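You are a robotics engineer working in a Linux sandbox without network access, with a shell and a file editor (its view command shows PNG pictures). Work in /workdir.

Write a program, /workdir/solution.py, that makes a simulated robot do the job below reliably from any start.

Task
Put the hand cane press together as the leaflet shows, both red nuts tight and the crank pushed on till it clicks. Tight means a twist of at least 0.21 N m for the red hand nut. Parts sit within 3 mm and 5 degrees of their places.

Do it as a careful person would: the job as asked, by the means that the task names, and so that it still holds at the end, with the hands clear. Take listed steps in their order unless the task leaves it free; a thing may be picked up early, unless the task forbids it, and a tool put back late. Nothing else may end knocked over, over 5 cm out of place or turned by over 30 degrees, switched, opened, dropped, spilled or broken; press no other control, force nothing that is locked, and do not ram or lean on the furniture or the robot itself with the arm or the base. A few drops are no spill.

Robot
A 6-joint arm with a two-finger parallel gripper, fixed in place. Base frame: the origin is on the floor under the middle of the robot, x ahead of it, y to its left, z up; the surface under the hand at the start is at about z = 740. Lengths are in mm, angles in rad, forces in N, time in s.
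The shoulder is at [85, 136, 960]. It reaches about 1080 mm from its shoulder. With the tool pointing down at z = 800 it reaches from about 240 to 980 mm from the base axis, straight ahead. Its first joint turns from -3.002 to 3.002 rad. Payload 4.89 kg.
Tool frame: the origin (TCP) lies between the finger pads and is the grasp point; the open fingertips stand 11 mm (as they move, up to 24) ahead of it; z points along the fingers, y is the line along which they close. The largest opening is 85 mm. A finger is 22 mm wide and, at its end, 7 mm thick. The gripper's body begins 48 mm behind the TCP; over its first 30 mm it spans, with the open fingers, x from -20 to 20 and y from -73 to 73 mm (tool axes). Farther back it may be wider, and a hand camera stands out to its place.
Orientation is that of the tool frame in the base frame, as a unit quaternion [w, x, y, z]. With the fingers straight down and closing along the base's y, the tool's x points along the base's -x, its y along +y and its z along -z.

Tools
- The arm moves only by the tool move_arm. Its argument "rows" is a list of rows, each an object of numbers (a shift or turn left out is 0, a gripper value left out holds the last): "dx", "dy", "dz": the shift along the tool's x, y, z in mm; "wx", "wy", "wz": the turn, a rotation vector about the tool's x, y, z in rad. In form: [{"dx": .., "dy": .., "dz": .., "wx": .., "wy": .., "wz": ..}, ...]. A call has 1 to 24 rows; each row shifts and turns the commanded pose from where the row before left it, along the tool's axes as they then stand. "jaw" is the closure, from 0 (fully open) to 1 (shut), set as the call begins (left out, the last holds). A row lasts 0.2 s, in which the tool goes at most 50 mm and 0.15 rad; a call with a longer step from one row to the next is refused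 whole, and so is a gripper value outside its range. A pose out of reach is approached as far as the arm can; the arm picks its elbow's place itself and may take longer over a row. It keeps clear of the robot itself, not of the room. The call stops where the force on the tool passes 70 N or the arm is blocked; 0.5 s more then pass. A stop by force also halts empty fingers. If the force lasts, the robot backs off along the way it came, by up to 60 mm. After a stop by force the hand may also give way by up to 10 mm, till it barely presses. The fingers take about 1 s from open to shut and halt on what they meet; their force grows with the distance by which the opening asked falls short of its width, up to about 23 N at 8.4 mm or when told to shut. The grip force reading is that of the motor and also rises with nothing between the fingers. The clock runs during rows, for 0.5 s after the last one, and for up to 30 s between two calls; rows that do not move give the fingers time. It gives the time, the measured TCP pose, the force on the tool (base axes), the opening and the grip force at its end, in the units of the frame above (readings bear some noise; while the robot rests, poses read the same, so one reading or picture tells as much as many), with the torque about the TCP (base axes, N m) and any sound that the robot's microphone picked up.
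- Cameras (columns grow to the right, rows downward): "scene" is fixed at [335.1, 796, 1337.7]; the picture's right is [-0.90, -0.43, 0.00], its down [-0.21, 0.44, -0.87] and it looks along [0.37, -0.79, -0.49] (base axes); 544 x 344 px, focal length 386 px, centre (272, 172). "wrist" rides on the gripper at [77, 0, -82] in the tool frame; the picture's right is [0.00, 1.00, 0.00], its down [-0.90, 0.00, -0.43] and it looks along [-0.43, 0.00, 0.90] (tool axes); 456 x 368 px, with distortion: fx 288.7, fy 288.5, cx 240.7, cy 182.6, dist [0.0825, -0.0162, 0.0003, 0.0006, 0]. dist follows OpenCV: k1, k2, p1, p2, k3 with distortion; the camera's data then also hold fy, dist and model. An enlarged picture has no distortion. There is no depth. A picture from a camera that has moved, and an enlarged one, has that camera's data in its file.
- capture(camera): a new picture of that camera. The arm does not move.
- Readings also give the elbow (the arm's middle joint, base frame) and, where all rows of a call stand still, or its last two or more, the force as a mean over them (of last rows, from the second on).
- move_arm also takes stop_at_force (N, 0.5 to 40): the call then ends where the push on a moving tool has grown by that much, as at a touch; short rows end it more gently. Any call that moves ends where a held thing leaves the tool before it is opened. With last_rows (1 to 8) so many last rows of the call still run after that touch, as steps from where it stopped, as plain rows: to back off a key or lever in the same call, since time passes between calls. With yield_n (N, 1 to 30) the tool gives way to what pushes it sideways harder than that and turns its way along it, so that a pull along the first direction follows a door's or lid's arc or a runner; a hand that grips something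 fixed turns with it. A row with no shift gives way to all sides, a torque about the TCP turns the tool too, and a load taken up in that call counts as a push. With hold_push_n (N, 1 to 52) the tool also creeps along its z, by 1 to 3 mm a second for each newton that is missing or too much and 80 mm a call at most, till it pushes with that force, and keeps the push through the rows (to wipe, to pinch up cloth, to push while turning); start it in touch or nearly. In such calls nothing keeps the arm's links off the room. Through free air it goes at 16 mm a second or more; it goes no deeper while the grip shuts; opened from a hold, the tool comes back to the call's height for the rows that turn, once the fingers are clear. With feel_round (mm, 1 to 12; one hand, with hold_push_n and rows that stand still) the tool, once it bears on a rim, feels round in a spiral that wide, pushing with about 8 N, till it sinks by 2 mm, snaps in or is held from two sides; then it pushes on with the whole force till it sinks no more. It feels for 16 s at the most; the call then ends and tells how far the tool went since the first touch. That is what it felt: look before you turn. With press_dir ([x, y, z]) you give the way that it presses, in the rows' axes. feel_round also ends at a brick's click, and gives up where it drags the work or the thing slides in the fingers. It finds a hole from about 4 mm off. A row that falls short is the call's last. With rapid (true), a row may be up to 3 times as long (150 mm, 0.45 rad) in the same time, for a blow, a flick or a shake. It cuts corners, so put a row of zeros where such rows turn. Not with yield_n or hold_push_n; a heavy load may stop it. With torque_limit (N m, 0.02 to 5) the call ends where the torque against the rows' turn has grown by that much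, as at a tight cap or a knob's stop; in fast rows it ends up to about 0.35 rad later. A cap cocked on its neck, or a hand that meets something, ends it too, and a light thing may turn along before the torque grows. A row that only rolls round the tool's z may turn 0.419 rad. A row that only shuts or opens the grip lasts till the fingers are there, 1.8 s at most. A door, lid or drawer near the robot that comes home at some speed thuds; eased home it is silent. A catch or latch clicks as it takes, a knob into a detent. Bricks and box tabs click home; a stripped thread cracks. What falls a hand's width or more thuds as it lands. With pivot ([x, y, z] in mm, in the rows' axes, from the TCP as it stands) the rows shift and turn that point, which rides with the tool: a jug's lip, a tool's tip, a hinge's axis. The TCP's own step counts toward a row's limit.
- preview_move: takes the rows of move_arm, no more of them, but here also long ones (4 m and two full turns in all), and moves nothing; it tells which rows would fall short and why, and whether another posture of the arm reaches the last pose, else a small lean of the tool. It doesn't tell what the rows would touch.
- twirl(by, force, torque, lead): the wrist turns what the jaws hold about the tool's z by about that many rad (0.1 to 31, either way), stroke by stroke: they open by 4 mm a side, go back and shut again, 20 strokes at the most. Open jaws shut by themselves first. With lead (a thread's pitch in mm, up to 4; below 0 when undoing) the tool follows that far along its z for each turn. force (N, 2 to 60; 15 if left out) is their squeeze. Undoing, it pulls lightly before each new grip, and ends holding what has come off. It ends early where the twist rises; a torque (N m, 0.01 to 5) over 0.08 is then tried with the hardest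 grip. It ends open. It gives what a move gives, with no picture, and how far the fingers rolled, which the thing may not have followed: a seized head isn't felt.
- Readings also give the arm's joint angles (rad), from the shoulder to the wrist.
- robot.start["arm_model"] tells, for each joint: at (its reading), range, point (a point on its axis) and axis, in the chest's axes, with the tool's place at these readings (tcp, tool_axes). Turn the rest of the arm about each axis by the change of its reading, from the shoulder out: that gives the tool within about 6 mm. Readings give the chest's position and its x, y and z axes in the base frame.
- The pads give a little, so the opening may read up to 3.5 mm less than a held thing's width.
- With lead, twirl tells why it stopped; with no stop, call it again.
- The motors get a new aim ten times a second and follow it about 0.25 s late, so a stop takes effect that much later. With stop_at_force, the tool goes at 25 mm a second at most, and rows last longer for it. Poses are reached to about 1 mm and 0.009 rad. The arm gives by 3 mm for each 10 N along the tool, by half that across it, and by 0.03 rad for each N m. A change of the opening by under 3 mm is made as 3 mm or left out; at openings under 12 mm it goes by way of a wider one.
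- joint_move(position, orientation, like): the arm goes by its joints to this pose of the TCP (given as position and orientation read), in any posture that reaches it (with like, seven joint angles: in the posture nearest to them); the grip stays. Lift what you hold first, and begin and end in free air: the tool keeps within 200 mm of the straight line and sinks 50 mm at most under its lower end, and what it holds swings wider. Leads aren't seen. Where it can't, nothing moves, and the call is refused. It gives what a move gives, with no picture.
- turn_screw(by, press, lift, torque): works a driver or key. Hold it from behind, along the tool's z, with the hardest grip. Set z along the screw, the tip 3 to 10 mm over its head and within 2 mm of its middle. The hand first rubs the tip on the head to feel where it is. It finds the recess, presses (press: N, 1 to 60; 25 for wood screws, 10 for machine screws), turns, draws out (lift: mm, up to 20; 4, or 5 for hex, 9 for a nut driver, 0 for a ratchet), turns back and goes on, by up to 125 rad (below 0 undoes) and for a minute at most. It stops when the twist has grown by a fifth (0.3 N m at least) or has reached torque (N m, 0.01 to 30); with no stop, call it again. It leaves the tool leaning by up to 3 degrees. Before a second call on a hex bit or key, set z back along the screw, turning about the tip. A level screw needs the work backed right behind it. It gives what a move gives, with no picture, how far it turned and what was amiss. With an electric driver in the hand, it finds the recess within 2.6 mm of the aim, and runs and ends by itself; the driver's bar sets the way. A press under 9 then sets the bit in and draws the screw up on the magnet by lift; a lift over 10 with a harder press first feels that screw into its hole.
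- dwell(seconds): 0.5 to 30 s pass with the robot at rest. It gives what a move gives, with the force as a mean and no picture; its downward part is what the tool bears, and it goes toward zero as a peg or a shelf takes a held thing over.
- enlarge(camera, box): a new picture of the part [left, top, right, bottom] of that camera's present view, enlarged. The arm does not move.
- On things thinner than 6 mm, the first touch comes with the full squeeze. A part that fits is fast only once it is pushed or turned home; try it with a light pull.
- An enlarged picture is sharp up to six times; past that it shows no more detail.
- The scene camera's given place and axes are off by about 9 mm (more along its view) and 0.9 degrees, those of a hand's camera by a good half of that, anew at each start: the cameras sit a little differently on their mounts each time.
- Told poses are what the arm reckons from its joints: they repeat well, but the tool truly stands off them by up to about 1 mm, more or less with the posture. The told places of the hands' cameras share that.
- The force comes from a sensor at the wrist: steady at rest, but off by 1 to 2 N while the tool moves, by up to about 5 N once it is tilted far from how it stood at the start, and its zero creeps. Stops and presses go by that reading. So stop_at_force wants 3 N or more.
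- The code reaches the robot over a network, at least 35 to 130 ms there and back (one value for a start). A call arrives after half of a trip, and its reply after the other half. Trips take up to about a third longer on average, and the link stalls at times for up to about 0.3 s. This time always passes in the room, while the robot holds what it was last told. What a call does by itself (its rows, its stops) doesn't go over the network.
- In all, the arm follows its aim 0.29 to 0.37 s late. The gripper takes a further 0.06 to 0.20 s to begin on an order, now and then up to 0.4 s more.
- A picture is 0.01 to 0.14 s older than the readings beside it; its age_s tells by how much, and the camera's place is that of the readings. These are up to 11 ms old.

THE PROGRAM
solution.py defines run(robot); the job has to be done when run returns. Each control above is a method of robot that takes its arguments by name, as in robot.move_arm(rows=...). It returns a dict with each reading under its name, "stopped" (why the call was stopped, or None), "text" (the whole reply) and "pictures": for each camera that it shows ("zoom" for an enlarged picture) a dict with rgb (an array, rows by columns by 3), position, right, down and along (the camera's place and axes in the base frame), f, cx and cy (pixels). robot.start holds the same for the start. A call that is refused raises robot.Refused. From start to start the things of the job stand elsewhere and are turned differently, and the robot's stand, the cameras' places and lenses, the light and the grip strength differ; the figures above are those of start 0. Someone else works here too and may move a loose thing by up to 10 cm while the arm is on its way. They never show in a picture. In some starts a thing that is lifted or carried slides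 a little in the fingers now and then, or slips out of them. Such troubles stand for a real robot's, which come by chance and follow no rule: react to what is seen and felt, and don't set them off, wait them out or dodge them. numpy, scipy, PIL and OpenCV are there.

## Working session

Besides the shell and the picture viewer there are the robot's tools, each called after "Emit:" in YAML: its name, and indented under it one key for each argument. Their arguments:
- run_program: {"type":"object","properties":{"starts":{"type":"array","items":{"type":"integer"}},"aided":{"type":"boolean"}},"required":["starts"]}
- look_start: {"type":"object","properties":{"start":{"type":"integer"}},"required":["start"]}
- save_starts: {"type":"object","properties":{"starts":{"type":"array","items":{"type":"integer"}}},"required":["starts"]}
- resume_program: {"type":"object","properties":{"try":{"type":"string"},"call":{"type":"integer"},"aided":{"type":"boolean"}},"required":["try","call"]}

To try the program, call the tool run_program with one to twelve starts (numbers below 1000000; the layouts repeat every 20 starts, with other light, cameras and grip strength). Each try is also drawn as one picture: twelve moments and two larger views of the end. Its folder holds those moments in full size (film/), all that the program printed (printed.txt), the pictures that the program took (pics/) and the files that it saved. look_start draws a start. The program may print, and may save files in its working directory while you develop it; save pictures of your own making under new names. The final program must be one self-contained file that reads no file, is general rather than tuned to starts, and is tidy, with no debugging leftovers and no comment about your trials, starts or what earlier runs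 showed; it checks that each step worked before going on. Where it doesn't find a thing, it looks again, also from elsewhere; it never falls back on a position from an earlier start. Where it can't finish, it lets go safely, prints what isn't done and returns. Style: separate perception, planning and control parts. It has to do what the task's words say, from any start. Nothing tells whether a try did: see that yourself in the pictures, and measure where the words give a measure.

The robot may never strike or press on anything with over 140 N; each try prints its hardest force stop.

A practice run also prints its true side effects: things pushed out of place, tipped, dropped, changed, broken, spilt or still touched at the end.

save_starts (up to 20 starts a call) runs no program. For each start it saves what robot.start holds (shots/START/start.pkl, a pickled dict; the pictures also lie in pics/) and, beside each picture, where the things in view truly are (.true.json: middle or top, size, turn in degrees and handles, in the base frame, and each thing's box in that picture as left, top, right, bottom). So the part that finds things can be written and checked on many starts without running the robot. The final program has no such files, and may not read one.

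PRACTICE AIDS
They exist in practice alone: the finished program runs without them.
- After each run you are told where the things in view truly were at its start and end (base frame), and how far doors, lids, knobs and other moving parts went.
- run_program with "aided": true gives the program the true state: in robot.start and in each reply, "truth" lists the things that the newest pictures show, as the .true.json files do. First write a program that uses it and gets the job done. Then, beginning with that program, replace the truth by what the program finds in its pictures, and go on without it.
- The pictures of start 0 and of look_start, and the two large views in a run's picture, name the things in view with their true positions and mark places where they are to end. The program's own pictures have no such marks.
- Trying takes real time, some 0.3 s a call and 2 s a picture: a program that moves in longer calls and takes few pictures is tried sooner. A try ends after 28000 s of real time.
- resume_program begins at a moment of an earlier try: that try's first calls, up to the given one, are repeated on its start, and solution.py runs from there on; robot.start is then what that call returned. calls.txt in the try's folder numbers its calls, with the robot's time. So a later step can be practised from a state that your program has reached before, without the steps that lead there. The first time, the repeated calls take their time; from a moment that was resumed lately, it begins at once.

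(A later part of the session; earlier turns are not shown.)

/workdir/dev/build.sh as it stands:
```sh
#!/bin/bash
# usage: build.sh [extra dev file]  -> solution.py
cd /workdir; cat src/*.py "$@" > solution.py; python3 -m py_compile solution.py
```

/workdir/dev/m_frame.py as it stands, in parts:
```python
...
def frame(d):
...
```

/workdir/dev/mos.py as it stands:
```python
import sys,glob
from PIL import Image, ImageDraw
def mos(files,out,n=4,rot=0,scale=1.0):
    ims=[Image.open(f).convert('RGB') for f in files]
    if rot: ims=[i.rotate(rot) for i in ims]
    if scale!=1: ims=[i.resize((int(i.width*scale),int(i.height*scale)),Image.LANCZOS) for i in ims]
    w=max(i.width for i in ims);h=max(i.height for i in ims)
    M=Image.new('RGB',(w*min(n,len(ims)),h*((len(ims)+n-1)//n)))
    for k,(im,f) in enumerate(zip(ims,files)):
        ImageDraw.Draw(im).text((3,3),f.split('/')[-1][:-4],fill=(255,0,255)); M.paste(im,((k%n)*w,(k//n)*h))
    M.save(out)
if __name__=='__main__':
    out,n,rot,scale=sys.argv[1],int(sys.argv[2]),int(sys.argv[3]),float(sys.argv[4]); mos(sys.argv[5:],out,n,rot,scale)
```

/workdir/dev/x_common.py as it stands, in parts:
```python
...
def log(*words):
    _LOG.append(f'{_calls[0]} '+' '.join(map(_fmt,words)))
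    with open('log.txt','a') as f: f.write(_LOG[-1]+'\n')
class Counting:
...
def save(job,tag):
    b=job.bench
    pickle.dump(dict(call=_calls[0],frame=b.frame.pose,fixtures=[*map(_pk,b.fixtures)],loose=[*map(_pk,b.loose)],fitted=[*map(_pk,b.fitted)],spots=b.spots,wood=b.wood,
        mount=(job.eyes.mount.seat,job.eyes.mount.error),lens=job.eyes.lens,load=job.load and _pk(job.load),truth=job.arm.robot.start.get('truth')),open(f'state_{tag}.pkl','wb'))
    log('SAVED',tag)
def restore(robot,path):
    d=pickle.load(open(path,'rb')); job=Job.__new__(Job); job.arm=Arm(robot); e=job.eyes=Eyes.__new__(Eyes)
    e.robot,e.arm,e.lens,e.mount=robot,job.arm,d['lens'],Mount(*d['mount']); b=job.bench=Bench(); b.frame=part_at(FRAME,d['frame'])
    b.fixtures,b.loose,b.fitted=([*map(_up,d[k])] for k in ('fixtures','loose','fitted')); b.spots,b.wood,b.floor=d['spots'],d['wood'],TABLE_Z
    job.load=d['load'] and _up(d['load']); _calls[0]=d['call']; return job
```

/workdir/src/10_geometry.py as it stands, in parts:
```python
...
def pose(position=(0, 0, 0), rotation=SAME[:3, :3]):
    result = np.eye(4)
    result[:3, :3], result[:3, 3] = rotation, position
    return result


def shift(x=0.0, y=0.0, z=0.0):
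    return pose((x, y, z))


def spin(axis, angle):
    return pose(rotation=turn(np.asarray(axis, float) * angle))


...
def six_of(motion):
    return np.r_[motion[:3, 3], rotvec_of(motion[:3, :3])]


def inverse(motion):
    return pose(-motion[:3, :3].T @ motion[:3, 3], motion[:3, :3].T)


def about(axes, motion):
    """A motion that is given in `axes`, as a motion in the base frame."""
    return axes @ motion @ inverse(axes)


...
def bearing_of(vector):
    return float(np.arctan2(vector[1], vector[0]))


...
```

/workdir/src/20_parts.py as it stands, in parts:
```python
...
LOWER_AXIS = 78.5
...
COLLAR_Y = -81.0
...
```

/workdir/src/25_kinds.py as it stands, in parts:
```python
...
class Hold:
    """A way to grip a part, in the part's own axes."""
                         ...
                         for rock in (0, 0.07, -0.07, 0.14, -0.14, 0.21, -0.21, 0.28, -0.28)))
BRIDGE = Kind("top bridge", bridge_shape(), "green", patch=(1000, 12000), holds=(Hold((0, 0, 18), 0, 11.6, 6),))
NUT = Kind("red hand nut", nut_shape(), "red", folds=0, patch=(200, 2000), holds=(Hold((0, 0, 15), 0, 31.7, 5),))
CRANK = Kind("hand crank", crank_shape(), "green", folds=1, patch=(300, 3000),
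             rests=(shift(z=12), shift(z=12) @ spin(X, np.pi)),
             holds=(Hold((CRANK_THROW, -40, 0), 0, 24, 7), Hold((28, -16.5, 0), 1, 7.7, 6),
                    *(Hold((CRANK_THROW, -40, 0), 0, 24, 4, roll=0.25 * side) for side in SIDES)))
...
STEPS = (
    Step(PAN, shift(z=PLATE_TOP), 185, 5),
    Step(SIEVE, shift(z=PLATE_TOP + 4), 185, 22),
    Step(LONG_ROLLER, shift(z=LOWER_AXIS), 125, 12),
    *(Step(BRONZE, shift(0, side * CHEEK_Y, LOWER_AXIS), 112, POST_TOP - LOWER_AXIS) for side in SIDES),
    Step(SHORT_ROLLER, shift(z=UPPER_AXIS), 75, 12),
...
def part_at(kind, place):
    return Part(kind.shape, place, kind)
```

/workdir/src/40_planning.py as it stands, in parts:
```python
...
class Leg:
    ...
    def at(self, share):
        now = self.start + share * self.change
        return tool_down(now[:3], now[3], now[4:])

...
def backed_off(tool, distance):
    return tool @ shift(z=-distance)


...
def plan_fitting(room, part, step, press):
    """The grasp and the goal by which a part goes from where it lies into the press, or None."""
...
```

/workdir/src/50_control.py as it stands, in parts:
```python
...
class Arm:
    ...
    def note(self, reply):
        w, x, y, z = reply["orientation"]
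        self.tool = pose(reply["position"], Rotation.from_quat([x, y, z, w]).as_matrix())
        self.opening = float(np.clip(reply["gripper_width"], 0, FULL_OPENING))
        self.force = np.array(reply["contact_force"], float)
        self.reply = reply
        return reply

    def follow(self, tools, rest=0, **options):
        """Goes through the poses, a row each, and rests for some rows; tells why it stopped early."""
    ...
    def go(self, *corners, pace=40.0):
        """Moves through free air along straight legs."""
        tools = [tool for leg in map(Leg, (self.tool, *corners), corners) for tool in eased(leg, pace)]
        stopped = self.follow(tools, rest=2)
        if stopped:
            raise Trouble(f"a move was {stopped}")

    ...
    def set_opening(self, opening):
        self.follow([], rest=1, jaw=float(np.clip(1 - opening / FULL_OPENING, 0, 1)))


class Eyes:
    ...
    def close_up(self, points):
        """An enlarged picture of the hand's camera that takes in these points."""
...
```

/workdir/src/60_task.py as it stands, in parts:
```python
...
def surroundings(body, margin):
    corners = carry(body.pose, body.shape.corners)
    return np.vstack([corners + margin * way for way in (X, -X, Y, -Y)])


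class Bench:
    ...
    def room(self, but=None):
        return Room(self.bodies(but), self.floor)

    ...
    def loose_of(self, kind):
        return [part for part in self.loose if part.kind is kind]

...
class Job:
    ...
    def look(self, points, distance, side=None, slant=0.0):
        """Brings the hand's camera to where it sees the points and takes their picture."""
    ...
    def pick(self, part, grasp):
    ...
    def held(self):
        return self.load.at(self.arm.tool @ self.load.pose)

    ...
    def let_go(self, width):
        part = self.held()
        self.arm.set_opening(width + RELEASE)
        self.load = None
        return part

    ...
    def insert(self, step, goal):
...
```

```bash
cd /workdir && cat runs/013_start7/log.txt; grep -c . runs/013_start7/calls.txt; tail -3 runs/013_start7/calls.txt
```

```text
157 == bronze bearing 0.28
161 seen 0.81 [-0.0 0.4 -0.6 | -0.0 -0.1 0.2]
165 gripped 23.30 [0.2 0.2 0.6 | -0.1 -0.2 0.2] [1.5 -0.2 1.4]
166 lifted [1.6 -0.5 -1.6] (0.10 0.25 -0.01)
167 load 0.83 [-0.3 0.4 0.1 | -0.2 -0.3 -0.2]
169 load 0.76 [-0.0 -0.0 0.1 | 0.2 -0.1 0.2]
169 press 0.61 [-0.1 0.1 0.1 | 0.0 -0.0 -0.0]
174 settled [0.4 -0.0 94.3 | -0.1 0.2 0.1] [1.0 0.3 -1.7]
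175 in False [0.3 -0.2 -1.2 | -0.2 -0.3 -0.0] [1.6 -1.3 4.2]
179 placed 0.81 [0.2 -0.1 -1.3 | -0.1 -0.0 -0.5]
179 SAVED 4
179 == bronze bearing 0.00
183 seen 0.77 [0.2 0.2 -0.1 | -0.0 -0.0 0.2]
187 gripped 23.30 [0.2 -0.1 0.1 | 0.4 0.1 -0.4] [0.7 0.3 0.5]
188 lifted [0.0 0.9 -2.0] (-0.15 0.00 -0.01)
189 load 0.79 [0.2 0.0 -0.2 | 0.1 -0.1 -0.8]
192 load 0.75 [-0.0 -0.0 0.0 | -0.0 -0.0 0.1]
192 press 0.60 [-0.0 0.4 0.0 | -0.0 0.0 -0.0]
197 settled [0.0 0.4 94.1 | 0.1 -0.0 0.2] [1.3 0.6 -1.9]
198 in False [0.6 -0.2 -1.2 | -0.1 -0.2 0.3] [0.8 0.4 4.4]
202 placed 0.73 [0.1 -0.1 0.8 | -0.1 -1.5 0.1]
202 SAVED 5
202 == short-shaft roller 0.01
205 seen 0.80 [0.3 0.1 0.0 | -0.0 -0.0 0.0]
209 gripped 47.70 [-0.5 -0.1 -0.4 | 0.1 -0.1 0.1] [0.3 0.2 3.5]
210 lifted [1.2 0.1 -5.1] (-0.04 0.16 0.03)
211 load 0.78 [0.1 -0.0 -0.5 | -0.0 -0.0 0.2]
214 load 0.73 [-0.1 0.0 -0.2 | -0.0 -0.2 -0.1]
214 press 0.60 [0.3 0.1 -0.2 | -0.0 -0.0 -0.0]
220 load 0.79 [0.0 -0.0 0.0 | -0.1 -0.0 0.0]
220 press 0.65 [0.3 -0.0 -0.4 | -0.0 -0.0 -0.0]
225 settled [-0.1 -0.1 16.0 | 0.2 -0.1 -0.1] [1.0 0.4 -4.5]
226 in True [0.2 -0.1 0.1 | 0.1 -0.1 0.4] [0.6 0.3 -5.0]
230 placed 0.68 [0.6 -0.4 -0.7 | 0.2 0.2 0.2]
230 SAVED 6
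230 == nylon bearing 0.00
234 seen 0.89 [-0.4 -0.5 -0.0 | 0.1 -0.0 -0.2]
238 gripped 23.30 [-0.3 -0.1 1.0 | -0.0 0.5 0.0] [1.1 0.0 1.6]
239 lifted [1.3 -0.4 -0.1] (0.05 0.19 -0.02)
240 load 0.77 [0.2 0.0 0.4 | 0.1 -0.3 -0.2]
243 load 0.70 [-0.0 0.1 0.0 | -0.3 0.0 -0.3]
243 press 0.63 [-0.2 0.2 0.1 | -0.0 0.0 -0.0]
248 settled [-0.6 -0.3 43.7 | -0.1 0.2 0.3] [0.9 0.8 0.6]
249 in False [-0.2 -0.3 -0.8 | -0.0 -0.3 -0.0] [0.0 0.5 7.9]
253 placed 0.87 [-1.1 -0.5 0.3 | -0.3 0.6 -0.6]
253 SAVED 7
253 == nylon bearing 0.00
256 seen 0.88 [-0.5 0.2 -0.5 | -0.0 -0.1 -0.1]
260 gripped 23.30 [0.2 0.3 0.3 | 0.4 -0.1 -0.2] [0.9 0.6 0.9]
261 lifted [0.7 0.8 0.7] (-0.13 0.09 0.01)
262 load 0.81 [-0.3 0.3 1.2 | 0.2 -0.4 -0.0]
265 load 0.67 [-0.1 0.1 5.5 | 0.1 1.1 -0.3]
265 press 0.67 [-0.2 0.1 0.0 | -0.0 -0.0 -0.0]
270 settled [0.3 -0.5 44.0 | 0.0 -0.2 -0.2] [1.4 0.5 0.1]
271 in True [0.0 0.7 -0.0 | 0.4 0.2 0.4] [1.4 0.6 1.9]
275 placed 0.82 [-1.2 -0.2 0.5 | -0.7 1.1 0.4]
275 SAVED 8
275 == feed guard 0.00
278 seen 0.63 [0.7 -0.0 0.0 | 0.0 0.0 0.1]
282 gripped 4.10 [-0.1 -0.1 0.6 | 0.0 -0.1 0.1] [0.9 1.0 0.6]
283 lifted [0.9 1.0 -1.4] (-0.15 0.12 0.00)
284 load 0.74 [0.2 -0.1 -0.2 | -0.2 0.1 0.2]
287 load 0.73 [-0.1 0.0 -0.7 | 0.4 -1.0 0.3]
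287 press 0.62 [-0.1 0.1 0.0 | 0.0 0.0 -0.0]
293 load 0.61 [0.2 -0.1 0.5 | -0.6 0.9 -0.5]
293 press 0.67 [0.2 0.2 0.1 | 0.0 0.0 0.0]
298 settled [-0.7 0.5 68.8 | 0.0 0.3 0.2] [0.5 1.1 -0.8]
299 in True [1.3 -0.1 0.1 | -0.2 -0.5 0.2] [0.8 0.9 1.0]
303 placed 0.92 [2.2 1.2 -4.2 | 0.9 -1.0 -0.2]
303 SAVED 9
303 == top bridge 0.00
307 seen 0.69 [0.4 -0.7 -0.4 | -0.0 0.0 0.0]
311 gripped 14.10 [0.4 -0.4 0.0 | 0.2 0.0 0.3] [-0.2 1.4 2.2]
312 lifted [-0.1 0.8 -3.4] (-0.11 -0.01 0.00)
313 load 0.70 [0.3 0.2 -0.0 | 0.7 -0.1 -0.1]
316 load 0.63 [-0.1 0.3 -0.4 | 1.1 0.2 0.1]
316 press 0.63 [0.1 0.3 0.0 | 0.0 -0.0 -0.0]
321 settled [-0.2 0.1 25.0 | -0.3 -0.3 -0.2] [1.4 0.7 -2.6]
322 in True [0.5 0.2 0.2 | -0.0 0.5 0.3] [1.1 0.8 -1.8]
326 placed 0.68 [-0.5 0.4 -0.1 | -0.2 2.3 0.0]
326 SAVED 10
326
324 668.2 s move_arm
325 670.0 s move_arm
326 670.1 s enlarge
```

View /workdir/runs/013_start7/film.png

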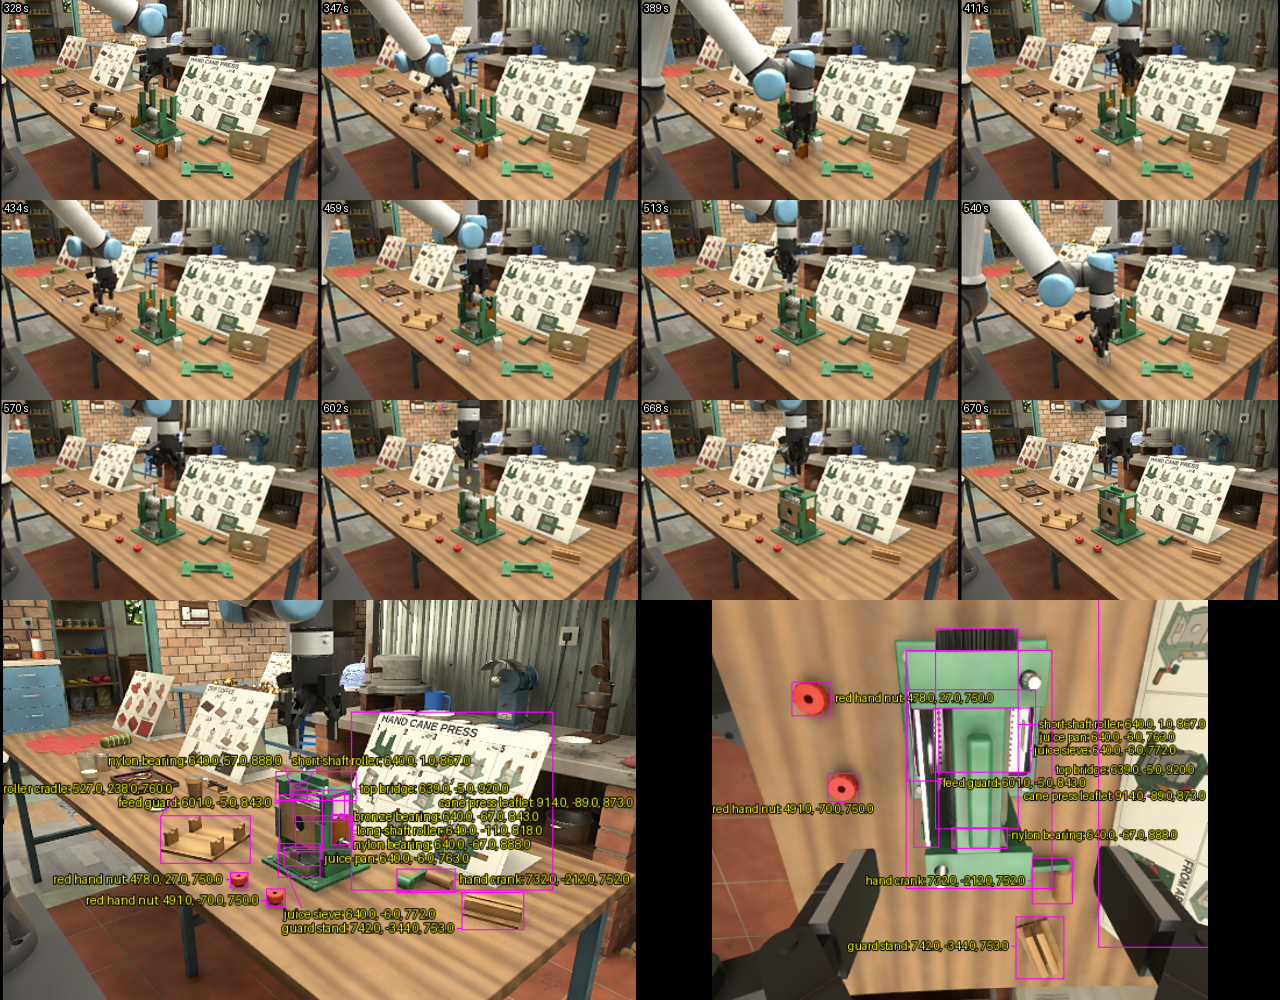

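```bash
cd /workdir && python3 - <<'EOF'
def sub(f,a,b,n=1):
    s=open(f).read(); assert a in s,(f,a[:50]); open(f,'w').write(s.replace(a,b,n))
sub('src/25_kinds.py','Hold((0, 0, 18), 0, 11.6, 6)','Hold((0, 0, 18), 0, 14, 6)')
EOF
cat > dev/x_c.py <<'EOF'
def run(robot):
    job=restore(Counting(robot),'/workdir/runs/013_start7/state_10.pkl'); arm,bench=job.arm,job.bench
    step=STEPS[10]
    part=bench.loose_of(NUT)[0]
    grasp,goal=plan_fitting(bench.room(but=part),part,step,bench.frame.pose)
    job.pick(part,grasp); job.insert(step,goal); save(job,'nut')
    for i in range(5):
        r=arm.note(arm.robot.twirl(by=31,force=15,torque=0.3,lead=1.25))
        log('twirl',six_of(inverse(goal)@job.held().pose)[:3],arm.opening,r['text'][:900] if i==0 else r['text'][:300], list(r) if i==0 else '')
        job.eyes.close_up(surroundings(job.held(),15))
EOF
dev/build.sh dev/x_common.py dev/x_c.py
```

```text
(no output)
```

Emit:
resume_program:
  try: "013_start7"
  call: 326
  aided: true

```text
start 7: the program ran to its end; ended at 899 s after 27 calls; force stops 0; side effects: none; picture: runs/014_start7/film.png
truly, at the start (base frame, mm): juice pan middle [721.0, 181.0, 753.0], turned -92.0 degrees; juice sieve middle [869.0, 277.0, 758.0], turned -174.0 degrees; long-shaft roller middle [491.0, 216.0, 780.0], turned -155.0 degrees; short-shaft roller middle [562.0, 262.0, 780.0], turned -155.0 degrees; bronze bearing middle [609.0, 105.0, 765.0], turned -126.0 degrees; nylon bearing middle [610.0, -150.0, 760.0], turned 146.0 degrees; bronze bearing middle [532.0, -151.0, 765.0], turned 5.0 degrees; nylon bearing middle [464.0, -142.0, 760.0], turned 27.0 degrees; top bridge middle [583.0, -301.0, 752.0], turned 135.0 degrees; feed guard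 middle [742.0, -344.0, 789.0], turned -69.0 degrees; red hand nut middle [478.0, 27.0, 750.0], turned -94.0 degrees; red hand nut middle [491.0, -70.0, 750.0], turned 174.0 degrees; hand crank middle [732.0, -212.0, 752.0], turned -136.0 degrees; roller cradle middle [527.0, 238.0, 760.0], turned -65.0 degrees
truly, at the end (base frame, mm): juice pan middle [640.0, -6.0, 763.0], turned -89.0 degrees; juice sieve middle [640.0, -6.0, 772.0], turned -91.0 degrees; long-shaft roller middle [640.0, -11.0, 818.0], turned 180.0 degrees; short-shaft roller middle [641.0, 1.0, 867.0], turned -180.0 degrees; bronze bearing middle [640.0, 57.0, 843.0], turned -90.0 degrees; nylon bearing middle [640.0, 56.0, 888.0], turned 89.0 degrees; bronze bearing middle [640.0, -67.0, 843.0], turned 90.0 degrees; nylon bearing middle [640.0, -67.0, 888.0], turned 90.0 degrees; top bridge middle [639.0, -5.0, 920.0], turned 90.0 degrees; feed guard middle [601.0, -5.0, 843.0], turned -90.0 degrees; red hand nut middle [666.0, 57.0, 926.0], turned -76.0 degrees; red hand nut middle [491.0, -70.0, 750.0], turned 174.0 degrees; hand crank middle [732.0, -212.0, 752.0], turned -136.0 degrees; roller cradle middle [527.0, 238.0, 760.0], turned -65.0 degrees; cane press leaflet middle [914.0, -89.0, 873.0], turned -88.0 degrees
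```

```bash
cd /workdir && cat runs/014_start7/log.txt; tail -12 runs/014_start7/calls.txt
```

```text
329 seen 0.83 [0.6 0.3 -0.4 | 0.0 0.0 0.3]
333 gripped 31.80 [-0.1 0.4 0.1 | -0.4 0.1 0.1] [0.7 1.2 1.4]
334 lifted [0.6 0.9 0.4] (-0.11 0.07 0.02)
335 load 0.80 [-0.2 0.7 0.6 | -0.1 -0.2 -0.1]
337 load 0.74 [-0.2 0.0 0.2 | -0.0 -0.1 -0.0]
337 press 0.60 [0.0 0.1 -0.0 | 0.0 -0.0 0.0]
342 settled [0.9 -0.1 17.5 | -0.3 0.2 -0.2] [1.3 0.1 1.5]
343 in True [0.7 -0.4 7.0 | -0.2 -0.4 0.2] [1.1 0.9 2.1]
343 SAVED nut
344 twirl [-0.0 -0.2 5.7] 47.70 clock: 771.0
position: [665.7, 56.9, 956.1]
orientation: [0.0, 0.984, 0.179, 0.003]
contact_force: [0.9, 1.1, 0.4]
mean force: [0.59, 1.19, 0.3]
moment: [-0.15, 0.13, 0.01]
gripper_width: 47.7
grasp_force: 0.0
joint angles: [-0.129, 0.326, 0.0, 1.679, 2.012, 1.569, 2.653]
elbow: [196.1, -11.1, 1363.0]
chest position: [-0.1, 0.0, 959.9]
chest axes: [[1.0, 0.0, 0.0], [0.0, 1.0, 0.0], [0.0, 0.0, 1.0]]
fingers rolled: 17.453
strokes: 7 (stopped text clock position orientation contact_force mean force moment gripper_width grasp_force joint angles elbow chest position chest axes fingers rolled strokes truth pictures)
346 twirl [0.1 -0.5 4.2] 47.70 clock: 835.8
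position: [666.2, 56.8, 954.6]
orientation: [0.0, 0.983, 0.182, -0.001]
contact_force: [0.3, 0.5, 0.7]
mean force: [0.22, 0.68, 0.61]
moment: [-0.09, 0.04, 0.01]
gripper_width: 47.7
grasp_force: 0.0
joint angles: [-0.129, 0.332, 0.0, 1.674, 2.004, 1.571, 2.646]
elbow: [198.0, -10.9, 136 
348 STOP the twist at the wrist rose to the torque asked for
348 twirl [1.3 -0.7 4.3] 47.40 clock: 872.9
position: [666.4, 56.8, 954.7]
orientation: [0.002, 0.156, 0.988, 0.001]
contact_force: [0.7, 0.7, 0.3]
mean force: [0.52, 0.83, -0.02]
moment: [-0.14, 0.09, 0.02]
gripper_width: 47.4
grasp_force: 0.0
joint angles: [-0.129, 0.33, 0.0, 1.677, 2.011, 1.571, 0.185]
elbow: [197.1, -11.0, 13 
350 STOP the twist at the wrist rose to the torque asked for
350 twirl [1.3 -0.7 4.4] 47.40 clock: 885.9
position: [666.4, 56.8, 954.8]
orientation: [0.002, 0.166, 0.986, 0.001]
contact_force: [-0.1, 1.1, -0.1]
mean force: [-0.21, 1.11, -0.04]
moment: [-0.17, -0.01, 0.01]
gripper_width: 47.4
grasp_force: 0.0
joint angles: [-0.129, 0.33, 0.0, 1.677, 2.009, 1.569, 0.204]
elbow: [197.1, -11.0 
352 STOP the twist at the wrist rose to the torque asked for
352 twirl [1.2 -0.6 4.5] 47.40 clock: 898.8
position: [666.3, 56.8, 954.9]
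orientation: [0.002, 0.166, 0.986, 0.001]
contact_force: [0.2, 0.5, 0.4]
mean force: [0.24, 0.41, 0.42]
moment: [-0.1, 0.01, 0.02]
gripper_width: 47.4
grasp_force: 0.0
joint angles: [-0.129, 0.33, 0.0, 1.677, 2.009, 1.569, 0.204]
elbow: [197.1, -11.0, 1362 
342 700.1 s move_arm
343 702.5 s move_arm
344 771.0 s twirl
345 771.0 s enlarge
346 835.8 s twirl
347 835.9 s enlarge
348 872.9 s twirl
349 873.0 s enlarge
350 885.9 s twirl
351 886.0 s enlarge
352 898.8 s twirl
353 898.9 s enlarge
```

```bash
cd /workdir && cat > dev/x_c.py <<'EOF'
def run(robot):
    job=restore(Counting(robot),'/workdir/runs/014_start7/state_nut.pkl'); arm,bench=job.arm,job.bench
    job.load=None; bench.fitted.append(part_at(NUT,bench.frame.pose@STEPS[10].goal))
    log([t for t in robot.start.get('truth',[]) if 'nut' in t['name']])
    arm.go(shift(z=-1)@arm.tool); arm.set_opening(0); log('shut',arm.opening,arm.reply['moment'],arm.reply['grasp_force'])
    t0=arm.tool
    for lim in (0.25,0.35,0.45):
        r=arm.note(arm.robot.move_arm(rows=[{'wz':0.01}]*12,torque_limit=lim)); log(lim,r['moment'],six_of(inverse(t0)@arm.tool))
        arm.go(t0); log('back',arm.reply['moment'])
    arm.set_opening(45); arm.go(shift(z=40)@arm.tool)
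    step=STEPS[12]
    part=bench.loose_of(CRANK)[0]
    grasp,goal=plan_fitting(bench.room(but=part),part,step,bench.frame.pose)
    log(grasp.hold,grasp.cost,grasp.grip[:3,0])
    job.pick(part,grasp); job.insert(step,goal); save(job,'crank')
    job.eyes.close_up(surroundings(job.held(),25))
    axis=bench.frame.pose@shift(0,COLLAR_Y,LOWER_AXIS)
    side=np.sign(goal[:3,0]@axis[:3,0]); t0=arm.tool
    arm.follow([about(axis,spin(Y,side*a))@t0 for a in np.arange(0.04,0.8,0.04)],rest=2); log('swung',arm.force,arm.reply['moment'])
    job.eyes.close_up(surroundings(job.held(),25))
    part=job.let_go(34); arm.go(backed_off(arm.tool,50),pace=10); bench.fitted.append(part.at(bench.frame.pose@step.goal)); arm.set_opening(85); save(job,'hung')
    p=job.look(surroundings(bench.fitted[-1],20),260,bearing_of(-bench.frame.pose[:3,1]),0.6)
EOF
dev/build.sh dev/x_common.py dev/x_c.py
```

```text
(no output)
```

Emit:
resume_program:
  try: "014_start7"
  call: 348
  aided: true

```text
start 7: the program ran to its end; ended at 945 s after 37 calls; force stops 0; side effects: none; picture: runs/015_start7/film.png
truly, at the start (base frame, mm): juice pan middle [721.0, 181.0, 753.0], turned -92.0 degrees; juice sieve middle [869.0, 277.0, 758.0], turned -174.0 degrees; long-shaft roller middle [491.0, 216.0, 780.0], turned -155.0 degrees; short-shaft roller middle [562.0, 262.0, 780.0], turned -155.0 degrees; bronze bearing middle [609.0, 105.0, 765.0], turned -126.0 degrees; nylon bearing middle [610.0, -150.0, 760.0], turned 146.0 degrees; bronze bearing middle [532.0, -151.0, 765.0], turned 5.0 degrees; nylon bearing middle [464.0, -142.0, 760.0], turned 27.0 degrees; top bridge middle [583.0, -301.0, 752.0], turned 135.0 degrees; feed guard middle [742.0, -344.0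, 789.0], turned -69.0 degrees; red hand nut middle [478.0, 27.0, 750.0], turned -94.0 degrees; red hand nut middle [491.0, -70.0, 750.0], turned 174.0 degrees; hand crank middle [732.0, -212.0, 752.0], turned -136.0 degrees; roller cradle middle [527.0, 238.0, 760.0], turned -65.0 degrees
truly, at the end (base frame, mm): juice pan middle [640.0, -6.0, 763.0], turned -89.0 degrees; juice sieve middle [640.0, -6.0, 772.0], turned -91.0 degrees; long-shaft roller middle [640.0, -9.0, 817.0], turned 0.0 degrees; short-shaft roller middle [640.0, 1.0, 867.0], turned -180.0 degrees; nylon bearing middle [640.0, 57.0, 888.0], turned 89.0 degrees; bronze bearing middle [640.0, -67.0, 843.0], turned 90.0 degrees; nylon bearing middle [640.0, -67.0, 888.0], turned 90.0 degrees; top bridge middle [639.0, -5.0, 920.0], turned 90.0 degrees; feed guard middle [601.0, -5.0, 843.0], turned -90.0 degrees; red hand nut middle [666.0, 57.0, 926.0], turned -74.0 degrees; red hand nut middle [491.0, -70.0, 750.0], turned 174.0 degrees; hand crank middle [640.0, -122.0, 789.0], turned 180.0 degrees; guard stand middle [742.0, -344.0, 753.0], turned -69.0 degrees; cane press leaflet middle [914.0, -89.0, 873.0], turned -88.0 degrees
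```

```bash
cd /workdir && cat runs/015_start7/log.txt; ls runs/015_start7/pics | grep png | tr '\n' ' '; python3 dev/mos.py v/a.png 3 180 1 $(ls runs/015_start7/pics/*zoom.png | tail -6)
```

```text
343 ({'name': 'red hand nut', 'centre': [666.0, 57.0, 926.0], 'size': [32.0, 32.0, 20.0], 'yaw': -74.0, 'tilt': 0, 'foot_top_z': [916.0, 936.0]} {'name': 'red hand nut', 'centre': [491.0, -70.0, 750.0], 'size': [32.0, 32.0, 20.0], 'yaw': 174.0, 'tilt': 0, 'foot_top_z': [740.0, 760.0]})
345 shut 31.10 (0.22 -0.08 0.02) 40.00
346 STOP stopped in row 3: the torque grew by the amount asked; the commanded pose is now the measured one
346 0.25 (-0.14 0.03 -0.18) [0.0 0.1 0.0 | 0.1 -0.0 0.1]
347 back (0.01 0.06 0.12)
348 STOP stopped in row 4: the torque grew by the amount asked; the commanded pose is now the measured one
348 0.35 (-0.08 0.00 -0.08) [0.1 0.1 -0.0 | 0.0 -0.0 0.6]
349 back (-0.23 0.11 -0.25)
350 STOP stopped in row 4: the torque grew by the amount asked; the commanded pose is now the measured one
350 0.45 (0.11 0.00 0.10) [0.1 0.1 0.1 | 0.2 0.1 0.6]
351 back (0.08 0.01 -0.18)
353 Hold(centre=(56.0, -40, 0), closing=0, width=24, depth=7, rock=0.0, roll=0.0) 0.14 [0.0 1.0 -0.0]
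357 seen 0.77 [1.0 -0.0 -0.3 | 0.0 0.0 -0.1]
361 gripped 24.10 [-0.6 0.0 -0.7 | -0.3 -0.0 0.1] [0.3 0.4 0.6]
362 lifted [0.0 0.8 -0.9] (-0.12 0.00 0.01)
363 load 0.71 [0.3 0.3 0.3 | -0.2 -0.0 -0.1]
365 load 0.70 [-0.1 0.0 0.0 | 0.1 -0.1 -0.0]
365 press 0.00 [0.0 0.0 0.0 | 0.0 0.0 0.0]
370 settled [0.3 -21.5 -0.0 | -0.2 -0.1 -0.1] [-0.1 0.4 -0.9]
371 SOUND heard: snap
371 in False [0.3 1.8 -0.0 | -0.0 0.2 0.1] [1.7 -6.4 -2.0]
371 SAVED crank
373 swung [3.0 -3.4 -2.4] (-0.16 0.14 0.13)
377 SAVED hung
415_zoom.png 421_zoom.png 423_zoom.png 430_zoom.png 433_zoom.png 439_zoom.png 
```

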